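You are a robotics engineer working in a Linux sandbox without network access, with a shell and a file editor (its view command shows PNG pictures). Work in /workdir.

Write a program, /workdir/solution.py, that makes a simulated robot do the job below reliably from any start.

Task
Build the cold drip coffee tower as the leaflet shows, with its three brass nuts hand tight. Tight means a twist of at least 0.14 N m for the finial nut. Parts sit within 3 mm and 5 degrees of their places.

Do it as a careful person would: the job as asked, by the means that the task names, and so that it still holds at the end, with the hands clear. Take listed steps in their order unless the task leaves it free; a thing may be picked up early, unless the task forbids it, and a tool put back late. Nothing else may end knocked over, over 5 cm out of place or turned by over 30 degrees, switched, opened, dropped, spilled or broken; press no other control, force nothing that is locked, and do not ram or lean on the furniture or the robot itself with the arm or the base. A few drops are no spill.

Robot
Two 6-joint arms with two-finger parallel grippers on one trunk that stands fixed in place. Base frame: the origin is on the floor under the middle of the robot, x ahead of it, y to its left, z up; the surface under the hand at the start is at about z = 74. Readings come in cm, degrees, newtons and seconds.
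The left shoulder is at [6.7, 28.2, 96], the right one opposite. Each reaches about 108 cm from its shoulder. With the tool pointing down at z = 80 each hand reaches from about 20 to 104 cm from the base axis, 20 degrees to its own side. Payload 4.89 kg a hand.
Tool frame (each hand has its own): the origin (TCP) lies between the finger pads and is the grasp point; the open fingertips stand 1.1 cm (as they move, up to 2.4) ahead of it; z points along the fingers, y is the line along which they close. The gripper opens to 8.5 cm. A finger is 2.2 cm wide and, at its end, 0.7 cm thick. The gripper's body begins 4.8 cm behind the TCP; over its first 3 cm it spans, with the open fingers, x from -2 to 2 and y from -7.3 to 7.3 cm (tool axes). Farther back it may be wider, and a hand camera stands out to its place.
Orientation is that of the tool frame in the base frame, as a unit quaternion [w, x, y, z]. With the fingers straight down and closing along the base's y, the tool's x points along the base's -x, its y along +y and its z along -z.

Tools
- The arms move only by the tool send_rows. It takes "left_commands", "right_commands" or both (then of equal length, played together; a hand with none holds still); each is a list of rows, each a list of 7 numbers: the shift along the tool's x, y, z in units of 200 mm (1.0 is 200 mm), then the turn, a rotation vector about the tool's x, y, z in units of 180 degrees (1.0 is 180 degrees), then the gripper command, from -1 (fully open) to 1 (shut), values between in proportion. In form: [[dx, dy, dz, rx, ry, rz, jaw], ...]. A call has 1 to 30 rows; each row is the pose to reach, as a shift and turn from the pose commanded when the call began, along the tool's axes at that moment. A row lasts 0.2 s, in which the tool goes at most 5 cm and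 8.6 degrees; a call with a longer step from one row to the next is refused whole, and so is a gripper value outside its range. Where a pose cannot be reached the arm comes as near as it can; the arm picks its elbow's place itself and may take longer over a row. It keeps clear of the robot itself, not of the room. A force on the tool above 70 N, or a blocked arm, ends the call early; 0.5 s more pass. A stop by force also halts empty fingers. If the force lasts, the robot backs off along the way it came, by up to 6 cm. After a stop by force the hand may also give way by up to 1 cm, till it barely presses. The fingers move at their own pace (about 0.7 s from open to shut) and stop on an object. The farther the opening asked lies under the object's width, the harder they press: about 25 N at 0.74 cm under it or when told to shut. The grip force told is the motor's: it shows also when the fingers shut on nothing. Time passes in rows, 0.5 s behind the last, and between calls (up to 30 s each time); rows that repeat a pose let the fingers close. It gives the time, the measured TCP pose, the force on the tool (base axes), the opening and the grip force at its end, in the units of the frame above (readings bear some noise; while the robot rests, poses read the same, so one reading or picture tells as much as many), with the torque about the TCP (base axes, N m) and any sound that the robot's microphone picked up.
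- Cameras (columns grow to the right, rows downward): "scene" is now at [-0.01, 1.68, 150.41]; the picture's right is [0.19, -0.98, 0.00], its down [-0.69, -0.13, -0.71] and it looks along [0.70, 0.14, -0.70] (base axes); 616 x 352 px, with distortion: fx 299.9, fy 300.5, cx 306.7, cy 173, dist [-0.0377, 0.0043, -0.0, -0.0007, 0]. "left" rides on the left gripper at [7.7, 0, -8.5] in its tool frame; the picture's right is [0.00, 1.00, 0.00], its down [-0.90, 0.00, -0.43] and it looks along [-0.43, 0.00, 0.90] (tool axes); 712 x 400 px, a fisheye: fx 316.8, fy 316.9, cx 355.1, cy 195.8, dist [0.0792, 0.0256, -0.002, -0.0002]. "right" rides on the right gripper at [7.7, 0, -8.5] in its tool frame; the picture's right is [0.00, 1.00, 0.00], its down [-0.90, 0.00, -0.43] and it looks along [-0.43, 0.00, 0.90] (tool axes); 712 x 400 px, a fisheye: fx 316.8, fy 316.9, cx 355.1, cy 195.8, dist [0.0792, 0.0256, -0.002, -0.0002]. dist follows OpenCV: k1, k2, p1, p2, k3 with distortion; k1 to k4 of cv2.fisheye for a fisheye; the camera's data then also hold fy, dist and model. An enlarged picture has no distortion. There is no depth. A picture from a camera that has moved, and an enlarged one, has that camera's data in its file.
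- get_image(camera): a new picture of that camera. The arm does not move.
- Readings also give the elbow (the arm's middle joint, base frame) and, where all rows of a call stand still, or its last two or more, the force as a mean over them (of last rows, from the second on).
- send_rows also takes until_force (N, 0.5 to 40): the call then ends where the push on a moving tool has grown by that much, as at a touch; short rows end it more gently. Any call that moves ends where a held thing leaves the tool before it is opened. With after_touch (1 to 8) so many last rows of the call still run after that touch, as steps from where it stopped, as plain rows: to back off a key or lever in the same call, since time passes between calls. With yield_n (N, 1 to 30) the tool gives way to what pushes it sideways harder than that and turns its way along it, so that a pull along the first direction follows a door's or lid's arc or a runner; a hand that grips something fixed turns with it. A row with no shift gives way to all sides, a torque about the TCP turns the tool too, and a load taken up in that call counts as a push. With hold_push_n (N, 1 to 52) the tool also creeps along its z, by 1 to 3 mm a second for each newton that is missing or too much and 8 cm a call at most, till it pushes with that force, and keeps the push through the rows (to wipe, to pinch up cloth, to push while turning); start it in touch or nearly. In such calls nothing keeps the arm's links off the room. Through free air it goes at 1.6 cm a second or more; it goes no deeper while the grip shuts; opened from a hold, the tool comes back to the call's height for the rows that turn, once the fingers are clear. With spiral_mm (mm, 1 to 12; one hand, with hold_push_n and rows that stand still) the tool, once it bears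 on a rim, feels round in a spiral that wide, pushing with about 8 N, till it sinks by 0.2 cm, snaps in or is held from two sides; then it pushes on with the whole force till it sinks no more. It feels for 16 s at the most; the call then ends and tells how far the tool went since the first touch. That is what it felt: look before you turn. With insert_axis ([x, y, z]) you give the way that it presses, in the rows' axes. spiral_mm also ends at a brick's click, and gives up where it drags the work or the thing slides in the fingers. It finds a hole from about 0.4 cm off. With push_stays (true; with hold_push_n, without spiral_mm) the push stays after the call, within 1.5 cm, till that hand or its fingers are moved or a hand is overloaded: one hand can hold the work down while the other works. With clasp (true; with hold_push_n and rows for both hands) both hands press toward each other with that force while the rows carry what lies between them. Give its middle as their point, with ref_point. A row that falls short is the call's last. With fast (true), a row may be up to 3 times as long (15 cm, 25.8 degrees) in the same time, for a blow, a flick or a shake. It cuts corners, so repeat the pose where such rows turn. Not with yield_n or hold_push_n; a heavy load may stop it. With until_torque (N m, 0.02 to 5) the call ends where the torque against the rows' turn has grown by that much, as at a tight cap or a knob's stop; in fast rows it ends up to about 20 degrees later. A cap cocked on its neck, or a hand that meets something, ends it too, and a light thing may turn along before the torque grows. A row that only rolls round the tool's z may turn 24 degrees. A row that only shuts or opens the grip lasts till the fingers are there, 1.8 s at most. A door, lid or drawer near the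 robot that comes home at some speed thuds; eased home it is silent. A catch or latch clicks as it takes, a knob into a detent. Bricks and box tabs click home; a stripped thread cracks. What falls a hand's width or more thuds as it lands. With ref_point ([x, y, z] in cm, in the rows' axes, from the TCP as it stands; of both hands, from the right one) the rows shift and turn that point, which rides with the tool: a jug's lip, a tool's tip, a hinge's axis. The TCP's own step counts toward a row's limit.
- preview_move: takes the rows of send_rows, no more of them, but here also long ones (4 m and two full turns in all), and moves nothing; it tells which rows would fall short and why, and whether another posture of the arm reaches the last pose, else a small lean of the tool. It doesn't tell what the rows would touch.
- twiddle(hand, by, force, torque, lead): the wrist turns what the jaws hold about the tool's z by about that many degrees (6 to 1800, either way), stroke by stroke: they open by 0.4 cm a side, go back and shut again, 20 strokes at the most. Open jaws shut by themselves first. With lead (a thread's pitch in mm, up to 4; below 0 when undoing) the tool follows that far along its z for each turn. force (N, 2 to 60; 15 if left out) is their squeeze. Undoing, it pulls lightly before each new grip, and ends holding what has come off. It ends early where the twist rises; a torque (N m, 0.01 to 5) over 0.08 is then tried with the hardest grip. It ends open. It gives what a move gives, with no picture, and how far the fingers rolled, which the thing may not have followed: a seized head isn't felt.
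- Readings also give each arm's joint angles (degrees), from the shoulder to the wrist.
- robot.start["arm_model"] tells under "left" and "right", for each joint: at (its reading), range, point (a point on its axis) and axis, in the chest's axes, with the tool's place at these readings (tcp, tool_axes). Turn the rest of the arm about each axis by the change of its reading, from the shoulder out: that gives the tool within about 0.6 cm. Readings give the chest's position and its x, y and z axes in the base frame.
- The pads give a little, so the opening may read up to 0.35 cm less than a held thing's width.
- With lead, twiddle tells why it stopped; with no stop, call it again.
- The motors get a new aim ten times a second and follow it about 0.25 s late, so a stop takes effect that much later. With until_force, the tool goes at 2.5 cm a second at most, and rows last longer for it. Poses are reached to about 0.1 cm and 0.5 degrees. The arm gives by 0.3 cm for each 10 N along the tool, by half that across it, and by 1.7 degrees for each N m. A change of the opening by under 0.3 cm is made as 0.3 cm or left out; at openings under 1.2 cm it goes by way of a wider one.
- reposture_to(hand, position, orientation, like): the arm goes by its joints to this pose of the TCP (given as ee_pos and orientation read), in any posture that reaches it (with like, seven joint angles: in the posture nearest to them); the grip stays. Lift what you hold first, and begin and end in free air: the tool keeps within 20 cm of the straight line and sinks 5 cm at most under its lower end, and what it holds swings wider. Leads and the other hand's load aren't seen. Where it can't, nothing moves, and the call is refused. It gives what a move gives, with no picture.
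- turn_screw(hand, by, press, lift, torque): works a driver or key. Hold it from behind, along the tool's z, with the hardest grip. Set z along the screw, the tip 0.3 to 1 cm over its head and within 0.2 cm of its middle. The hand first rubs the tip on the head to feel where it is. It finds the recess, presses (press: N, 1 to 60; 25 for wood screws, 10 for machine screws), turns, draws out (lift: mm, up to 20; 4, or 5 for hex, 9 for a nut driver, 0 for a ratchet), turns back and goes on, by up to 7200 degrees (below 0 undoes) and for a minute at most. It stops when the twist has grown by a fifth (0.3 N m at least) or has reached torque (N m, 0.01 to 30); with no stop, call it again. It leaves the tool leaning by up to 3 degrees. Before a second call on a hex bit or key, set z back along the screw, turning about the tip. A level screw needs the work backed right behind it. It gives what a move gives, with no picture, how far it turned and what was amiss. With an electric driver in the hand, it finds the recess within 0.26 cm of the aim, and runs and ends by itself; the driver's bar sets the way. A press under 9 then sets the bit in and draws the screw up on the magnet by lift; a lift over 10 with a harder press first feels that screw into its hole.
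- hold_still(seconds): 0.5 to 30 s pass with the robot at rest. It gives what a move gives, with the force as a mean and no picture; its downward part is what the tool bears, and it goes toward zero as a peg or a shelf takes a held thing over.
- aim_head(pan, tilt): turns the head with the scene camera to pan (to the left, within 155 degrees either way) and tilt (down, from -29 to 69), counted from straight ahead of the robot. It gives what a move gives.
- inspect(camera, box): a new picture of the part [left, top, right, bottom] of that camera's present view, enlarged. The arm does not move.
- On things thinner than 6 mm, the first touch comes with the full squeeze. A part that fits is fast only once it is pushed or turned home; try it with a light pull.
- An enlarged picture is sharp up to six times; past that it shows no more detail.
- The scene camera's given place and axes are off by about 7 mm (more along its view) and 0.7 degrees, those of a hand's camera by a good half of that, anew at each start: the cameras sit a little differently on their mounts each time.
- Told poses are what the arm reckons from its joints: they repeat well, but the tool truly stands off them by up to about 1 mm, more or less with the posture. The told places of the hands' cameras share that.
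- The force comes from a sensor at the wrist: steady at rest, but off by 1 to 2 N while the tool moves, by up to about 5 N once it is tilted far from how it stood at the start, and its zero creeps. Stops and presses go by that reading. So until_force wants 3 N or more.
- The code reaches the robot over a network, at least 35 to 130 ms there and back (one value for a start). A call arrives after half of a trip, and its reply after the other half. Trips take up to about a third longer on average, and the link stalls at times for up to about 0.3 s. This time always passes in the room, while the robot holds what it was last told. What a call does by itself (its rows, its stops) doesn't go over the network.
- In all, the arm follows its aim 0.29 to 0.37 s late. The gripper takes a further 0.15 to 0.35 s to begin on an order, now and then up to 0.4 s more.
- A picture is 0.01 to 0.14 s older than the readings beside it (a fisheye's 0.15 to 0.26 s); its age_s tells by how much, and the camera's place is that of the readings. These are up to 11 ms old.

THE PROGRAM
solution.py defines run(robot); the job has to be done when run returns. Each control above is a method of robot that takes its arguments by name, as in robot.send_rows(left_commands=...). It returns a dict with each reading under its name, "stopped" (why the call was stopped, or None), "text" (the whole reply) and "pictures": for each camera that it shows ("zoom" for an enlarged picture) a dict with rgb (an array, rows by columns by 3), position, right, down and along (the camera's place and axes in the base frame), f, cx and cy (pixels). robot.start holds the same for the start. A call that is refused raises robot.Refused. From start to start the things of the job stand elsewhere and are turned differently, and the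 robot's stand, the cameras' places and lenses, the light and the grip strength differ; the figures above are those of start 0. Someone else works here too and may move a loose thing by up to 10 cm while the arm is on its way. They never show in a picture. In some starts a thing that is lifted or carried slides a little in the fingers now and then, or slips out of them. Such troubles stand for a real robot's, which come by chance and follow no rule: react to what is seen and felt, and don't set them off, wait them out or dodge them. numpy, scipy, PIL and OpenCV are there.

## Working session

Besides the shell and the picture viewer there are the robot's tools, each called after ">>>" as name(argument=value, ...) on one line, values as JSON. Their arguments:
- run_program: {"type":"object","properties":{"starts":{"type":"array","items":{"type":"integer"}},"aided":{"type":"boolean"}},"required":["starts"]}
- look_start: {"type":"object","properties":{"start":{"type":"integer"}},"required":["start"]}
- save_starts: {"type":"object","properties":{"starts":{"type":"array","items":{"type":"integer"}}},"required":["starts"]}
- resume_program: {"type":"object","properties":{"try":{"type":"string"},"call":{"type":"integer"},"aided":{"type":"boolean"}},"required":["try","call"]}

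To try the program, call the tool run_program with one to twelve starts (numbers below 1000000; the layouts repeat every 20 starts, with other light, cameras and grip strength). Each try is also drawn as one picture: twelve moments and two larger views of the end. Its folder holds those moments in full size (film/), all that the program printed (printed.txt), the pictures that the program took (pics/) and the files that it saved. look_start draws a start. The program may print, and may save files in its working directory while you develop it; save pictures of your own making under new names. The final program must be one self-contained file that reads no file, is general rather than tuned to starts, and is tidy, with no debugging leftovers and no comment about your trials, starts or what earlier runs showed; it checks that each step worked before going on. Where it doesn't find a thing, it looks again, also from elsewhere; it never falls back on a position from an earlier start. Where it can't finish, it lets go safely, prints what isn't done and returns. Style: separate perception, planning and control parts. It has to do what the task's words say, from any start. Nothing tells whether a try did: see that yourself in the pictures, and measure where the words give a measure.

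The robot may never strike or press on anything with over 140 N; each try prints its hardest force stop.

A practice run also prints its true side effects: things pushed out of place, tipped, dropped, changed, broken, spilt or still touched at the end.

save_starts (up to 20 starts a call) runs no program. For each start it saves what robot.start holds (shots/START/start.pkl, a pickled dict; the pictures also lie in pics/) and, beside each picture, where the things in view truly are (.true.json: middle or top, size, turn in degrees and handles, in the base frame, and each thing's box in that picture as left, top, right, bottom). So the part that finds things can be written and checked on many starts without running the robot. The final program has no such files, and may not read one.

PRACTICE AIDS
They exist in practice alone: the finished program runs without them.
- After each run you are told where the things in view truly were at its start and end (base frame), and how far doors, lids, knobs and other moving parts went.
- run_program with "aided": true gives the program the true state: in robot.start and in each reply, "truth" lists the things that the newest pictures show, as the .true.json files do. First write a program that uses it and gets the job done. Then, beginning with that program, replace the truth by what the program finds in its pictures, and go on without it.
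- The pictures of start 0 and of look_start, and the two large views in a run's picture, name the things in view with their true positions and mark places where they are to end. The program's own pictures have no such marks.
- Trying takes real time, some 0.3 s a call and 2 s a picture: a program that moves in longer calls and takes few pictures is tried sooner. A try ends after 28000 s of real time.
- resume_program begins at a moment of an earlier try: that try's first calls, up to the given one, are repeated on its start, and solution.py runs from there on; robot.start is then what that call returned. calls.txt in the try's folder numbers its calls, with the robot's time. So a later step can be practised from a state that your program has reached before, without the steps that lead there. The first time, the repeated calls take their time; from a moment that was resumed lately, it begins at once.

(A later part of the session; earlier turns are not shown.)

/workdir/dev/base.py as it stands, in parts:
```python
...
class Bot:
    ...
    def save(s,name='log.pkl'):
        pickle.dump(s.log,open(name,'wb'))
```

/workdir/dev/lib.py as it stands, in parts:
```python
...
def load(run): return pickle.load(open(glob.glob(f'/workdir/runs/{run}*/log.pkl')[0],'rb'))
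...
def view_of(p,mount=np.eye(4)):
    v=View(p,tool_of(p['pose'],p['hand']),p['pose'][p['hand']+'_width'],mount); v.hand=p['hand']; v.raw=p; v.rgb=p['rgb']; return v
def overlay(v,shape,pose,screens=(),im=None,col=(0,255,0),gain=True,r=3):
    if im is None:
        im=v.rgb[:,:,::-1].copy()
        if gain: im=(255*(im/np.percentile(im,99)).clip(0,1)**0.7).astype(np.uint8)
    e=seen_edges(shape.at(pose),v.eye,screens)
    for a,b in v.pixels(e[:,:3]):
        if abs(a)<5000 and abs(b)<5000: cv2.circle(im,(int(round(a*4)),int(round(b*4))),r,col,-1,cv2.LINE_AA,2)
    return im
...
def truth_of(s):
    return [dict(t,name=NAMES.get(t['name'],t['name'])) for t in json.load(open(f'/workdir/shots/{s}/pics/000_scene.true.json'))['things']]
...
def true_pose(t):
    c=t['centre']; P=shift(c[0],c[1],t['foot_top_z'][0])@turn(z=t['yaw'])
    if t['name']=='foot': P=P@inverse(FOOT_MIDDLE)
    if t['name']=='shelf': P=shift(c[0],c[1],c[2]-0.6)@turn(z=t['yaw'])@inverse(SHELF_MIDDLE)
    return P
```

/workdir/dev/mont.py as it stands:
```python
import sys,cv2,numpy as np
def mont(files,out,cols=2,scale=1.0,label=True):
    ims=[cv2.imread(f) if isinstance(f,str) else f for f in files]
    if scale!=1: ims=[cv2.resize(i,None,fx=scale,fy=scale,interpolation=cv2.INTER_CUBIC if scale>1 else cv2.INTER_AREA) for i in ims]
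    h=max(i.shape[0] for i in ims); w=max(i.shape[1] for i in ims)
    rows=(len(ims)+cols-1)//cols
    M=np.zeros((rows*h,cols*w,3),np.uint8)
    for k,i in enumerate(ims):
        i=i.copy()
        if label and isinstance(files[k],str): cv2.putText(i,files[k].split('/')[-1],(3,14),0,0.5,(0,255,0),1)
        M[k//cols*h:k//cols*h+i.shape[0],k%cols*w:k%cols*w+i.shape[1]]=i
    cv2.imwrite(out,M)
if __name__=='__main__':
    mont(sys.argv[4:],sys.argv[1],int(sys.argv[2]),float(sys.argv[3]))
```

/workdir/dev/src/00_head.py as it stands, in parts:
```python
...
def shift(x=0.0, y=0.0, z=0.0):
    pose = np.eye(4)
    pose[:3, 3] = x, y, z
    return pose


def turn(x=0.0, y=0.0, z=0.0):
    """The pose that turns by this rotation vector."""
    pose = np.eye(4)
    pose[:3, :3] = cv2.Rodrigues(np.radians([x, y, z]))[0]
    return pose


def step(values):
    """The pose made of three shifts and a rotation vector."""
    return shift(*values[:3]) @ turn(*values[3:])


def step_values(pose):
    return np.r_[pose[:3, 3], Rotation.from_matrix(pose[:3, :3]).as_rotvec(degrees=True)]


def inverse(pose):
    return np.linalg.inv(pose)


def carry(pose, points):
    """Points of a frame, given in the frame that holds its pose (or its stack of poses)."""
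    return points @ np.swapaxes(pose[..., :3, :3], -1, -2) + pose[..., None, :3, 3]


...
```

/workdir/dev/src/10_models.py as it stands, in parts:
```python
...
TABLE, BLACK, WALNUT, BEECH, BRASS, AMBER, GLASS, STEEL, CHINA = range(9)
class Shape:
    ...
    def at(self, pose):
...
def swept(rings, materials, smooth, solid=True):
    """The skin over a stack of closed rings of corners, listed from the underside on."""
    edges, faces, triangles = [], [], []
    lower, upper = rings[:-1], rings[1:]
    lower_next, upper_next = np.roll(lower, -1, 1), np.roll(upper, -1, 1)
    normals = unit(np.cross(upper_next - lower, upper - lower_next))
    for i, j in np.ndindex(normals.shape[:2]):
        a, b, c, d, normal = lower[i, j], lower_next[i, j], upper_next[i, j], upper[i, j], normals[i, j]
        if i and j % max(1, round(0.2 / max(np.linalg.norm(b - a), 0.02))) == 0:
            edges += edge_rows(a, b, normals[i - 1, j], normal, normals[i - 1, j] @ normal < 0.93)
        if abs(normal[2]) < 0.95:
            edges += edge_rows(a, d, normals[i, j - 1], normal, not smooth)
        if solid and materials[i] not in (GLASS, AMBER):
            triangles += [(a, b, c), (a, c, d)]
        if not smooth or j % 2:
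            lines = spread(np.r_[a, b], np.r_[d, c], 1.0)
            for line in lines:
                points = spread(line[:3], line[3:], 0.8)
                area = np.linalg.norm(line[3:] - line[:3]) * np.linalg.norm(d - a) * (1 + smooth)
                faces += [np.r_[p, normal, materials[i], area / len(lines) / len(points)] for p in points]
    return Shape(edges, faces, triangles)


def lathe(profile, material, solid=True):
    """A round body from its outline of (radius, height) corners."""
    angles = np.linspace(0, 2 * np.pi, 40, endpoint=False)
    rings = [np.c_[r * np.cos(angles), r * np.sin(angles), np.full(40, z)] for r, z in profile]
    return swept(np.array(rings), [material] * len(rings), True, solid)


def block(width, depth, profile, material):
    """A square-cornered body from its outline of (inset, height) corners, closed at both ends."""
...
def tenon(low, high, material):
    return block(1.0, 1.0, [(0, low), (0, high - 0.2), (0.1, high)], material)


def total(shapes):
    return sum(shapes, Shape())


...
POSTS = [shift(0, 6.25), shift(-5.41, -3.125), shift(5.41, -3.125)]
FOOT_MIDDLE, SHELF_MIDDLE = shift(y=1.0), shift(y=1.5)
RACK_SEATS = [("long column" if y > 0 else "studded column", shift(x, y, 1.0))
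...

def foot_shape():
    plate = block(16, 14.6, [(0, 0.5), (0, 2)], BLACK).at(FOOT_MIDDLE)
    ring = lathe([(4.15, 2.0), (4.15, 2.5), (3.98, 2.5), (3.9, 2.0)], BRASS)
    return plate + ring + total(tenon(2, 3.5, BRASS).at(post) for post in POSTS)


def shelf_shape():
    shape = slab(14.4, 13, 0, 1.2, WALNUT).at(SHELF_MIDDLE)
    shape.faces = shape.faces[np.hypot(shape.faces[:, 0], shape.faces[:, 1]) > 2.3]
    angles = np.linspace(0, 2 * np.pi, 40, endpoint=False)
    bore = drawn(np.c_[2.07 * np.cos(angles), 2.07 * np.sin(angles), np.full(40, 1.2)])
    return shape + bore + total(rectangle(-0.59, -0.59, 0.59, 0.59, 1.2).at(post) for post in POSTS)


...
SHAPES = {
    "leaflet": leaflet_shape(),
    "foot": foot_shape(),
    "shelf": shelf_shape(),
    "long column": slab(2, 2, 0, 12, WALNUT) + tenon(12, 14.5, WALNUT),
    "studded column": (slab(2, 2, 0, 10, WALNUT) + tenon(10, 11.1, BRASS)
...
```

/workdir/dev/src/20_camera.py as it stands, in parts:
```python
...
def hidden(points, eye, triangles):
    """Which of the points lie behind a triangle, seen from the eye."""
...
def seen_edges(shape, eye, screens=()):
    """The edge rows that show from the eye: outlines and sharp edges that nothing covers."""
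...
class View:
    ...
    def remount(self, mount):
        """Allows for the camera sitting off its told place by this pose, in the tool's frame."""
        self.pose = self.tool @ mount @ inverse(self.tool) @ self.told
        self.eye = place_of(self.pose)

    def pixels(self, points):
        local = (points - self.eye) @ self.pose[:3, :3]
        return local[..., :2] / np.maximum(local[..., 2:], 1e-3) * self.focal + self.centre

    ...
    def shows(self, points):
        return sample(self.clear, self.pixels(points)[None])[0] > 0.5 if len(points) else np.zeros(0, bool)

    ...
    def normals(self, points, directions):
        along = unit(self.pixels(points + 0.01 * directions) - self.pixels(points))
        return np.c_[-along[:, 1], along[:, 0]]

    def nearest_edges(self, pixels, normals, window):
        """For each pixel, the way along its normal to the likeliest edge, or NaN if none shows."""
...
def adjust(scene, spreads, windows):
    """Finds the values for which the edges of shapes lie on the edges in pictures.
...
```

View /tmp/a.png

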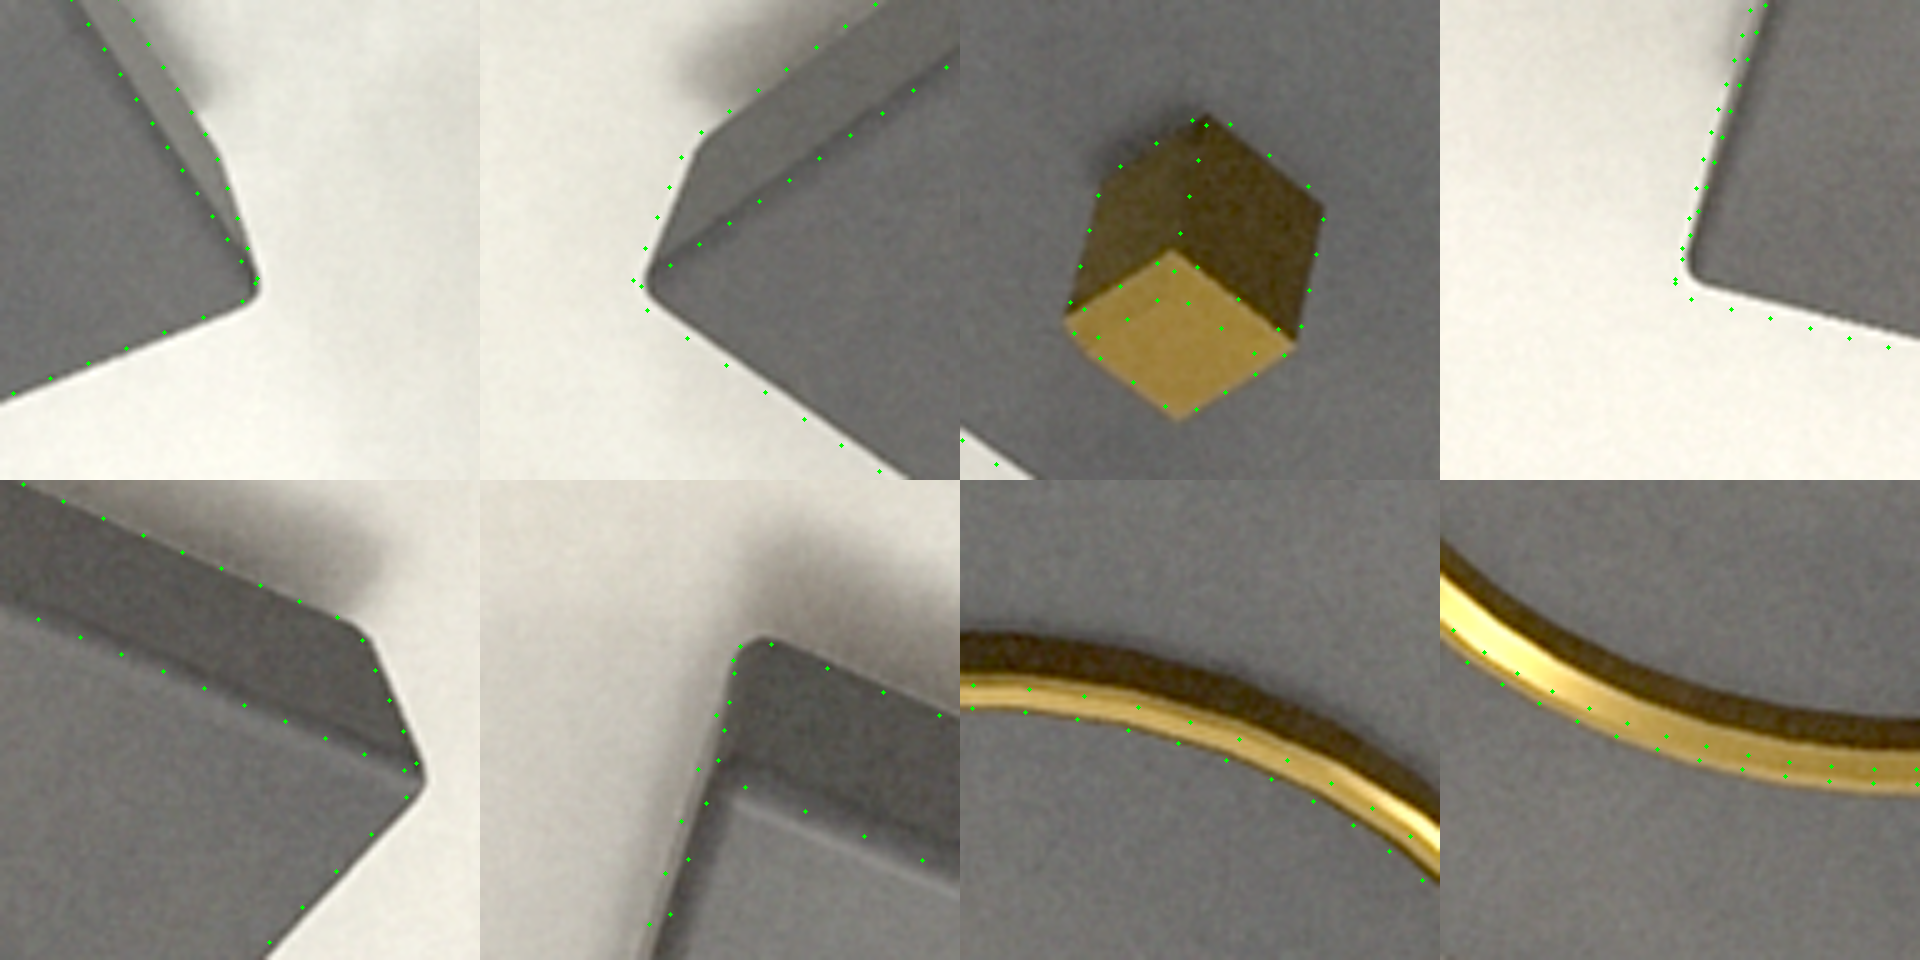

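```bash
cd /workdir; python3 - <<'E'
p='dev/src/10_models.py'; s=open(p).read()
s=s.replace("normals[i - 1, j] @ normal < 0.93)","normals[i - 1, j] @ normal < 0.85)")
open(p,'w').write(s)
E
cat > dev/dimfit.py <<'E'
exec(open('/workdir/dev/lib.py').read())
def seen_idx(shape,eye,screens=()):
    e=shape.edges; view=eye-e[:,:3]
    a,b=(e[:,6:9]*view).sum(1)>0,(e[:,9:12]*view).sum(1)>0
    i=np.where((a!=b)|(a&(e[:,12]>0)))[0]
    return i[~hidden(e[i,:3],eye,np.concatenate([shape.triangles,*screens]))]
def dimfit(make,d0,dsig,scene,spreads,windows,vsig=(0.03,0.03,0.03,0.05,0.05,0.05),verbose=True):
    """scene(x)->[(view,pose)]; per-view nuisance eliminated"""
    d0=np.array(d0,float); d=d0.copy(); spreads=np.array(spreads,float); x=np.zeros(len(spreads)); nv=len(scene(x)); N=np.zeros((nv,6)); vsig=np.array(vsig)
    for win in windows:
        sh=make(d); D=[]
        for k in range(len(d)):
            for h in (1e-4,-1e-4,1e-6):
                dd=d.copy(); dd[k]+=h; s2=make(dd)
                if len(s2.edges)==len(sh.edges): break
            D.append((s2.edges[:,:3]-sh.edges[:,:3])/h)
        M=[]; shown=0
        def pix(v,P,pts,n): return v.pixels(carry(v.tool@step(n)@inverse(v.tool)@P,pts))
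        for j,(v,P) in enumerate(scene(x)):
            Q=v.tool@step(N[j])@inverse(v.tool)@P
            i=seen_idx(sh,carry(inverse(Q),v.eye[None])[0]); i=i[v.shows(carry(Q,sh.edges[i,:3]))]
            pts=carry(Q,sh.edges[i,:3]); px=v.pixels(pts); nr=v.normals(pts,sh.edges[i,3:6]@Q[:3,:3].T); shown+=len(i)
            off=v.nearest_edges(px,nr,max(2,round(win*v.focal/np.linalg.norm(pts-v.eye,axis=1).mean()))) if len(i) else np.zeros(0)
            g=~np.isnan(off); M.append((i[g],nr[g],(px*nr).sum(1)[g]+off[g]))
        def res(x,E,N): return np.concatenate([(pix(v,P,E[i],N[j])*nr).sum(1)-aim for j,((v,P),(i,nr,aim)) in enumerate(zip(scene(x),M))])
        E=sh.edges[:,:3]; r=res(x,E,N); owner=np.concatenate([np.full(len(m[0]),j) for j,m in enumerate(M)])
        J=[(res(x+1e-3*e,E,N)-r)/1e-3 for e in np.eye(len(x))]+[(res(x,E+1e-3*Dk,N)-r)/1e-3 for Dk in D]
        JN=[(res(x,E,N+1e-3*e)-r)/1e-3 for e in np.eye(6)]
        J=np.column_stack(J+[JN[k]*(owner==j) for j in range(nv) for k in range(6)])
        sig=np.r_[spreads,dsig*np.ones(len(d)),np.tile(vsig,nv)]; cur=np.r_[x,d-d0,N.ravel()]; c=np.zeros(len(sig))
        for _ in range(8):
            rest=r+J@c; w=0.1/(max(0.5,1.2*np.median(np.abs(rest)))**2+rest**2)
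            H=J.T@(J*w[:,None])+np.diag(sig**-2.); c=-np.linalg.solve(H,J.T@(w*r)+cur/sig**2)
        x=x+c[:len(x)]; d=d+c[len(x):len(x)+len(d)]; N=N+c[len(x)+len(d):].reshape(nv,6)
    sd=np.sqrt(np.diag(np.linalg.inv(H))); rest=r+J@c
    if verbose: print('share',round((np.abs(rest)<1.8).sum()/shown,2),'med',np.median(np.abs(rest)).round(2),'dims',d.round(3),'+-',sd[len(x):len(x)+len(d)].round(3))
    scene(x); return x,d,N,sd
E
cat > /tmp/t.py <<'E'
exec(open('/workdir/dev/dimfit.py').read())
L=load('006'); vs=[view_of(p) for p in L if p['tag']=='foot']
P0=true_pose(truth_of(1)[0])
def make(d):
    W,Dp,mid,z0,e,ro,ri,zr,c,pb,pt,ph,R=d
    arc=[(1-math.sin(a),1-math.cos(a)) for a in np.radians([0,22.5,45,67.5,90])]
    prof=[(e*a,z0+e*b) for a,b in arc]+[(e*a,2-e*b) for a,b in arc[::-1]]
    plate=block(W,Dp,prof,BLACK).at(shift(y=mid))
    ring=lathe([(ro+0.01,2),(ro,2),(ro,zr-c),(ro-c,zr),(ri+c,zr),(ri,zr-c),(ri,2),(ri-0.01,2)],BRASS)
    peg=block(pb,pb,[(0,2),((pb-pt)/2,ph)],BRASS)
    return plate+ring+total(peg.at(shift(p[0,3]*R/6.25,p[1,3]*R/6.25)) for p in POSTS)
def scene(x):
    m={'left':step(x[:6]),'right':step(x[6:12])}
    for v in vs: v.remount(m[v.hand])
    P=P0@shift(*x[12:15])@turn(z=x[15])
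    return [(v,P) for v in vs]
x,d,N,sd=dimfit(make,[16,14.6,1,0.4,0.2,4.15,3.88,2.5,0.04,1,1,3.5,6.25],np.array([0.01,0.01,.1,.1,.1,.1,.1,.1,.01,.1,.1,.02,.1]),scene,[.4,.4,.4,.7,.7,.7]*2+[1,1,0.02,3],[1.0,0.6,0.4,0.25,0.15,0.15,0.1,0.1,0.1,0.07,0.07])
print(x[:6],x[6:12],x[12:],sd[:16]); print(N)
np.save('/workdir/dev/cal1.npy',np.array([step(x[:6]),step(x[6:12])]))
E
python3 /tmp/t.py
```

```text
share 0.82 med 0.34 dims [15.997 14.597  0.985  0.394  0.222  4.095  4.093  2.47   0.003  1.026  0.779  3.493  6.245] +- [0.007 0.007 0.002 0.015 0.012 0.003 0.003 0.006 0.002 0.007 0.005 0.008 0.005]
[ 0.332  0.189  0.055 -0.127 -0.039  0.773] [-0.235 -0.172  0.172  0.31   0.278  0.597] [0.081 0.114 0.007 0.149] [0.019 0.018 0.027 0.043 0.045 0.101 0.02  0.018 0.028 0.042 0.043 0.101 0.01  0.011 0.019 0.1  ]
[[ 0.027  0.032  0.008 -0.024  0.04  -0.007]
 [-0.012  0.033  0.004 -0.037 -0.005 -0.008]
 [-0.019 -0.004 -0.018 -0.    -0.032 -0.009]
 [ 0.002 -0.036 -0.     0.054 -0.007 -0.011]
 [ 0.057 -0.026 -0.01   0.048  0.061 -0.019]
 [-0.001  0.01  -0.002 -0.008 -0.019 -0.003]
 [-0.029  0.013  0.    -0.034 -0.014  0.035]
 [-0.006 -0.042 -0.02   0.044 -0.035 -0.008]
 [-0.022  0.019  0.039 -0.041  0.012  0.027]
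 [ 0.007 -0.042  0.002  0.043  0.019 -0.002]
 [ 0.024 -0.027 -0.002  0.022  0.029  0.005]
 [-0.005  0.026 -0.021 -0.016 -0.023 -0.013]
 [-0.037 -0.007 -0.     0.028 -0.032 -0.016]
 [-0.038 -0.041  0.012  0.046 -0.023 -0.019]
 [ 0.008  0.056 -0.008 -0.04   0.002  0.004]
 [-0.005  0.043 -0.005 -0.075 -0.028  0.013]
 [ 0.048 -0.006  0.021 -0.009  0.053  0.026]]
```

```bash
cd /workdir; cat > /tmp/t.py <<'E'
exec(open('/workdir/dev/dimfit.py').read())
L=load('006'); vs=[view_of(p) for p in L if p['tag']=='foot']
P0=true_pose(truth_of(1)[0]); C=np.load('/workdir/dev/cal1.npy')
def make(d):
    mid,z0,e,ro,ri,zr,rb,pb,pt,ph,R=d
    arc=[(1-math.sin(a),1-math.cos(a)) for a in np.radians([0,22.5,45,67.5,90])]
    prof=[(e*a,z0+e*b) for a,b in arc]+[(e*a,2-e*b) for a,b in arc[::-1]]
    plate=block(16,14.6,prof,BLACK).at(shift(y=mid))
    ring=lathe([(ro+0.01,2),(ro,2),(ro,zr),(ri,zr),(rb,2),(rb-0.01,2)],BRASS)
    peg=block(pb,pb,[(0,2),((pb-pt)/2,ph)],BRASS)
    return plate+ring+total(peg.at(shift(p[0,3]*R/6.25,p[1,3]*R/6.25)) for p in POSTS)
def scene(x):
    m={'left':C[0]@step(x[:6]),'right':C[1]@step(x[6:12])}
    for v in vs: v.remount(m[v.hand])
    P=P0@shift(0.08,0.11)@turn(z=0.15)
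    return [(v,P@(shift(*x[12:15])@turn(z=x[15]) if v.hand=='left' else shift(*x[16:19])@turn(z=x[19]))) for v in vs]
x,d,N,sd=dimfit(make,[1,0.4,0.2,4.2,3.92,2.5,3.9,1,0.8,3.5,6.25],np.array([.1,.1,.1,.1,.1,.1,.1,.1,.1,.02,.1]),scene,[.4,.4,.4,.7,.7,.7]*2+[1,1,0.05,3]*2,[0.15,0.1,0.1,0.1,0.07,0.07])
print(step_values(C[0]@step(x[:6])),step_values(C[1]@step(x[6:12])),x[12:],sd[:16]); print(N.std(0))
np.save('/tmp/cal1.npy',np.array([C[0]@step(x[:6]),C[1]@step(x[6:12])]))
ims=[]; sh=make(d); S=scene(x)
for i,c in ((6,(0,6.25,2.5)),(6,(5.41,-3.1,2.5)),(6,(-5.41,-3.1,2.5)),(15,(0,6.25,2.5)),(5,(-4,0,2.3)),(5,(4,0,2.3)),(15,(-4,0,2.3)),(15,(4,0,2.3))):
    v,P=S[i]; P=v.tool@step(N[i])@inverse(v.tool)@P; u,w=v.pixels(carry(P,np.array([c]))[0]).astype(int)
    im=v.rgb[:,:,::-1]; im=(255*(im/np.percentile(im,99)).clip(0,1)**0.6).astype(np.uint8); k=6
    x0,y0=np.clip(u-40,0,632),np.clip(w-40,0,632)
    cr=cv2.resize(im[y0:y0+80,x0:x0+80],None,fx=k,fy=k,interpolation=cv2.INTER_CUBIC)
    e=seen_edges(sh.at(P),v.eye)
    for a,b in (v.pixels(e[:,:3])-(x0,y0)+0.5)*k-0.5: cv2.circle(cr,(int(a),int(b)),2,(0,255,0),-1)
    ims.append(cr)
mont(ims,'/tmp/a.png',4)
E
python3 /tmp/t.py
```

```text
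share 0.83 med 0.31 dims [0.949 0.414 0.202 4.181 3.908 2.302 3.917 1.027 0.783 3.506 6.252] +- [0.002 0.017 0.015 0.003 0.003 0.009 0.004 0.007 0.005 0.009 0.004]
[ 0.329  0.171  0.037 -0.174 -0.045  0.372] [-0.236 -0.163  0.122  0.259  0.305  0.303] [ 0.052  0.027  0.009  0.412 -0.049  0.107  0.026  0.283] [0.021 0.021 0.044 0.05  0.048 0.179 0.022 0.021 0.047 0.048 0.047 0.175 0.015 0.014 0.041 0.181]
[0.012 0.012 0.018 0.013 0.015 0.009]
```

View /tmp/a.png

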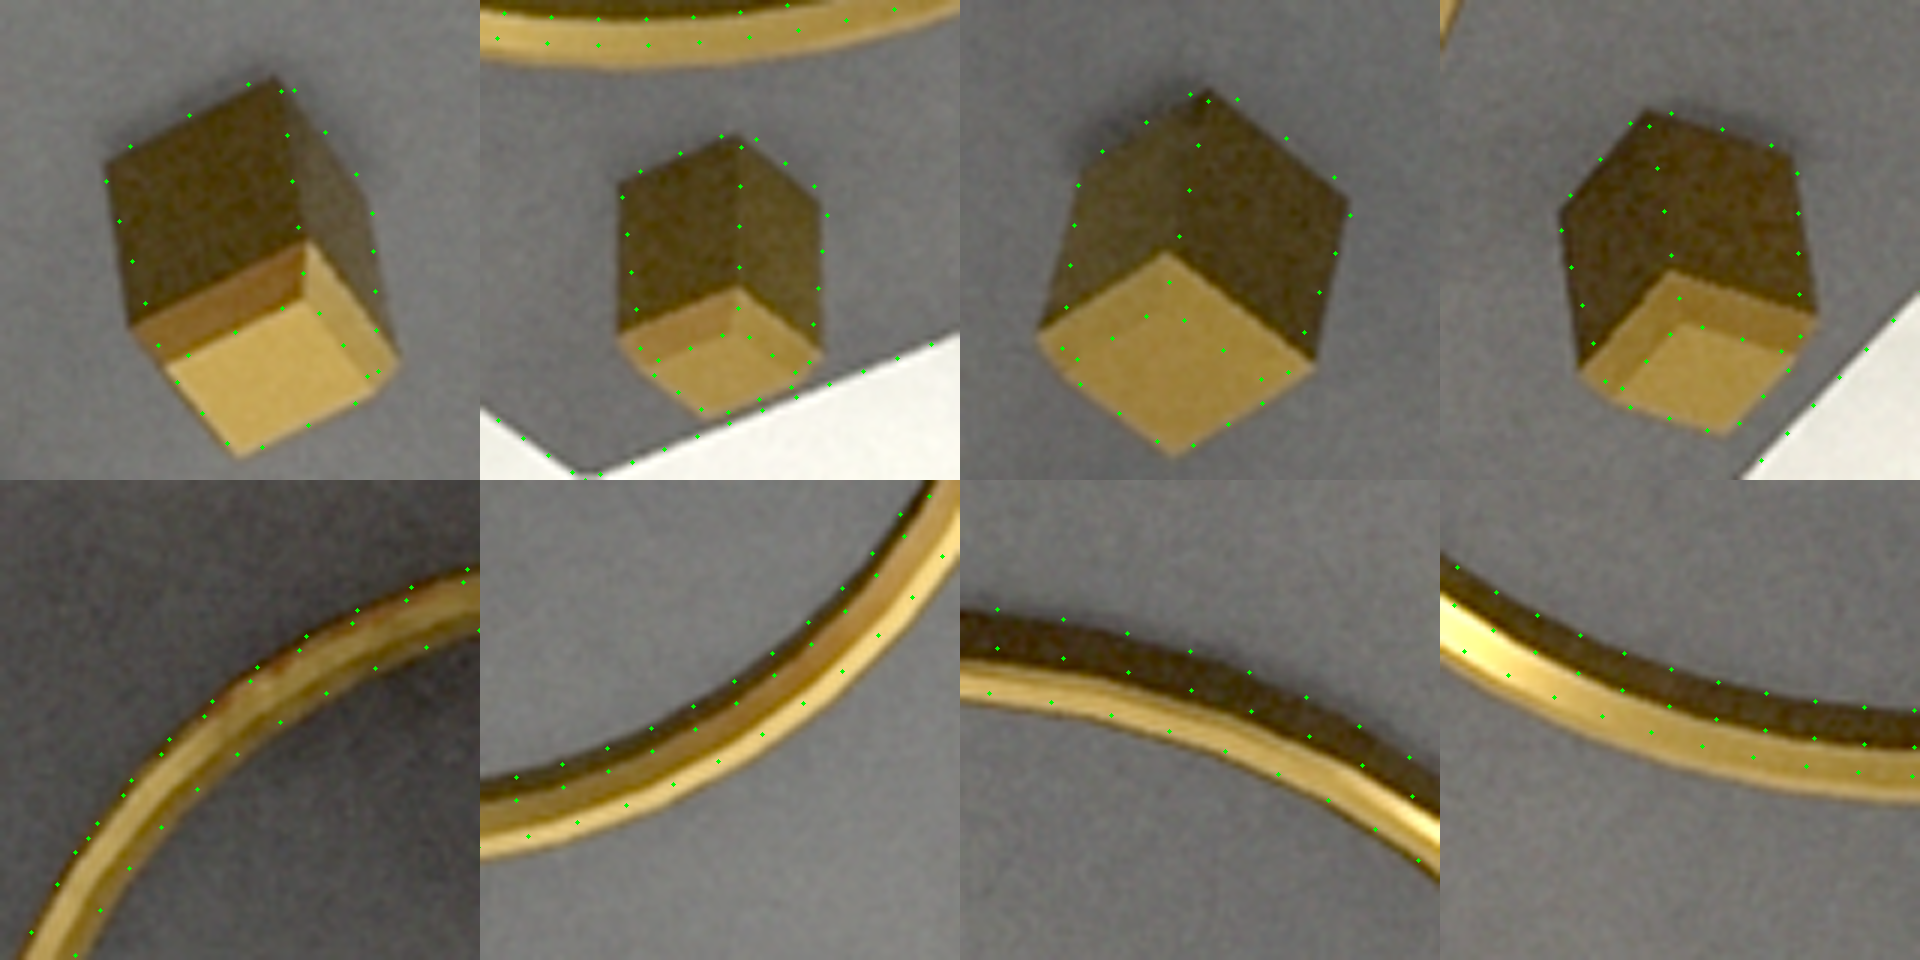

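```bash
cd /workdir; cp /tmp/cal1.npy dev/cal1.npy; python3 - <<'E'
s=open('/tmp/t.py').read()
s=s.replace("mid,z0,e,ro,ri,zr,rb,pb,pt,ph,R=d","mid,z0,e,ro,ri,zr,rb,zc,pb,pt,pc,ph,R=d")
s=s.replace("(ri,zr),(rb,2)","(ri,zr),(rb,zc),(rb,2)").replace("[(0,2),((pb-pt)/2,ph)]","[(-0.01,2),(0,2),(0,pc),((pb-pt)/2,ph)]")
s=s.replace("[1,0.4,0.2,4.2,3.92,2.5,3.9,1,0.8,3.5,6.25],np.array([.1,.1,.1,.1,.1,.1,.1,.1,.1,.02,.1])","[0.95,0.4,0.2,4.2,4.07,2.5,3.9,2.32,1.1,0.8,3.35,3.5,6.25],0.1")
s=s.replace("[0.15,0.1,0.1,0.1,0.07,0.07]","[0.15,0.1,0.07,0.07,0.07,0.07]")
open('/tmp/t.py','w').write(s)
E
python3 /tmp/t.py; cp /tmp/cal1.npy dev/cal1.npy
```

```text
share 0.85 med 0.26 dims [0.981 0.437 0.176 4.095 4.094 2.502 3.945 2.307 0.998 0.777 3.216 3.517 6.255] +- [0.002 0.016 0.013 0.002 0.003 0.008 0.003 0.009 0.004 0.005 0.026 0.009 0.003]
[ 0.311  0.161  0.006 -0.192 -0.036  0.33 ] [-0.206 -0.147  0.117  0.282  0.253  0.122] [ 0.055 -0.018  0.016  0.452 -0.066  0.089  0.012  0.478] [0.02  0.02  0.043 0.048 0.045 0.173 0.021 0.019 0.046 0.043 0.043 0.169 0.015 0.014 0.041 0.174]
[0.009 0.008 0.017 0.012 0.015 0.012]
```

View /tmp/a.png

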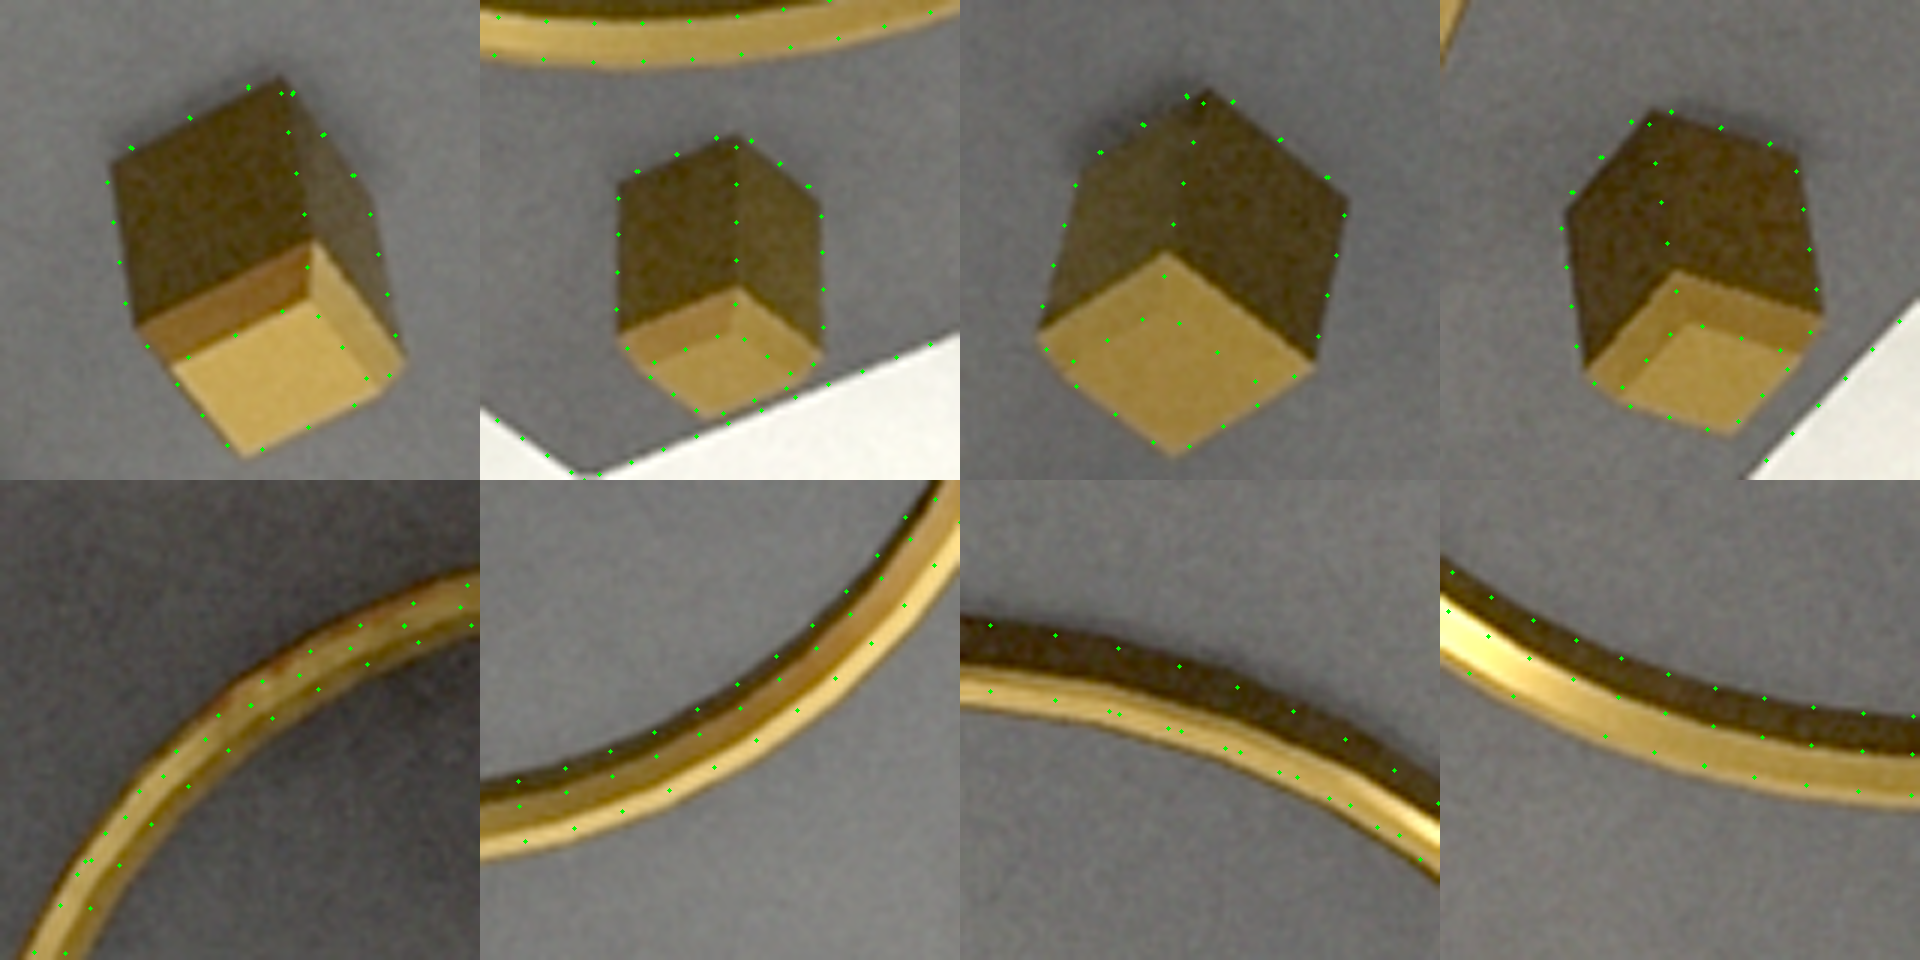

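```bash
cd /workdir; python3 - <<'E'
p='dev/src/10_models.py'; s=open(p).read()
s=s.replace("normals[i - 1, j] @ normal < 0.85)","normals[i - 1, j] @ normal < 0.95)")
open(p,'w').write(s)
s=open('/tmp/t.py').read()
s=s.replace("mid,z0,e,ro,ri,zr,rb,zc,pb,pt,pc,ph,R=d","mid,z0,e,ro,ri,zr,rb,zc,pb,pt,pc,ph,R,zo=d")
s=s.replace("(ro,zr),(ri,zr)","(ro,zo),(ro-0.07,zr),(ri,zr)").replace("[0,22.5,45,67.5,90]","[0,15,30,45,60,75,90]")
s=s.replace("[0.95,0.4,0.2,4.2,4.07,2.5,3.9,2.32,1.1,0.8,3.35,3.5,6.25],0.1","[0.98,0.4,0.2,4.25,4.09,2.5,3.93,2.3,1.0,0.78,3.3,3.5,6.25,2.43],0.1")
s=s.replace("[0.15,0.1,0.07,0.07,0.07,0.07]","[0.1,0.07,0.05,0.05,0.05,0.05]").replace("shift(0.08,0.11)@turn(z=0.15)","shift(0.08,0.14)@turn(z=0.6)")
open('/tmp/t.py','w').write(s)
E
python3 /tmp/t.py
```

```text
share 0.84 med 0.27 dims [0.979 0.43  0.184 4.161 4.093 2.502 3.944 2.308 0.998 0.777 3.253 3.513 6.256 2.245] +- [0.002 0.015 0.013 0.002 0.003 0.008 0.003 0.009 0.003 0.005 0.01  0.009 0.003 0.024]
[ 0.308  0.162  0.011 -0.191 -0.025  0.339] [-0.203 -0.145  0.12   0.286  0.245  0.126] [ 0.054 -0.046  0.016 -0.008 -0.065  0.061  0.013  0.024] [0.019 0.02  0.043 0.046 0.043 0.17  0.02  0.019 0.046 0.043 0.042 0.168 0.015 0.014 0.041 0.171]
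[0.008 0.009 0.017 0.012 0.014 0.012]
```

```bash
cd /workdir; cp /tmp/cal1.npy dev/cal1.npy; python3 - <<'E'
p='dev/src/10_models.py'; s=open(p).read()
a=s.index('def foot_shape'); b=s.index('def shelf_shape')
s=s[:a]+'''def foot_shape():
    arc = [(0.19 * (1 - math.sin(a)), 0.19 * (1 - math.cos(a))) for a in np.radians(np.arange(0, 91, 15))]
    outline = [(inset, 0.42 + rise) for inset, rise in arc] + [(inset, 2 - rise) for inset, rise in arc[::-1]]
    plate = block(16, 14.6, outline, BLACK).at(FOOT_MIDDLE)
    ring = lathe([(4.19, 2), (4.18, 2), (4.18, 2.42), (4.1, 2.5), (3.94, 2.3), (3.94, 2), (3.93, 2)], BRASS)
    return plate + ring + total(tenon(2, 3.5, BRASS).at(post) for post in POSTS)


'''+s[b:]
s=s.replace("[(0, low), (0, high - 0.2), (0.1, high)]","[(0, low), (0, high - 0.25), (0.11, high)]").replace("shift(y=1.0), shift(y=1.5)","shift(y=0.98), shift(y=1.5)")
open(p,'w').write(s)
E
cat > /tmp/t.py <<'E'
exec(open('/workdir/dev/lib.py').read())
L=load('007'); M=dict(zip(HANDS,np.load('dev/cal1.npy')))
T={t['name']:true_pose(t) for t in truth_of(1)}; T['lid']=shift(64.1,-19.75,74); T['nut']=shift(68.1,17.6,74)
ims=[]
for kind,i in [('carafe',0),('funnel',5),('filter holder',10),('filter disc',15),('nut',20),('barrel',25),('spreader',30),('valve',35),('lid',40)]:
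    vs=[view_of(L[j],M[L[j]['hand']]) for j in (i,i+1)]
    x,sh=adjust(lambda x:[(v,SHAPES[kind],T[kind]@shift(*x),()) for v in vs],[1,1],[0.8,0.4,0.2,0.1]); 
    print(kind,x,round(sh,2),[adjust(lambda x:[(v,SHAPES[kind],T[kind]@shift(*x),())],[1,1],[0.8,0.4,0.2,0.1])[0] for v in vs])
    if kind in ('carafe','filter holder','spreader','valve','lid','barrel'):
      for v in vs: ims.append(overlay(v,SHAPES[kind],T[kind]@shift(*x),r=5)[60:660,60:660])
mont(ims,'/tmp/a.png',4,0.8)
E
python3 /tmp/t.py
```

```text
carafe [0.134 0.016] 0.4 [array([ 0.069, -0.016]), array([0.277, 0.019])]
funnel [0.094 0.131] 0.29 [array([0.039, 0.084]), array([0.102, 0.139])]
filter holder [ 0.071 -0.064] 0.21 [array([ 0.047, -0.013]), array([ 0.119, -0.194])]
filter disc [-0.049  0.16 ] 0.5 [array([-0.04 ,  0.143]), array([-0.054,  0.169])]
nut [0.157 0.013] 0.49 [array([0.162, 0.019]), array([ 0.096, -0.012])]
barrel [ 0.116 -0.166] 0.46 [array([0., 0.]), array([ 0.116, -0.166])]
spreader [-0.059  0.11 ] 0.41 [array([-0.147,  0.086]), array([-0.011,  0.113])]
valve [-0.087  0.161] 0.51 [array([-0.092,  0.128]), array([-0.065,  0.186])]
lid [-0.012 -0.005] 0.57 [array([-0.014, -0.009]), array([0.063, 0.022])]
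```

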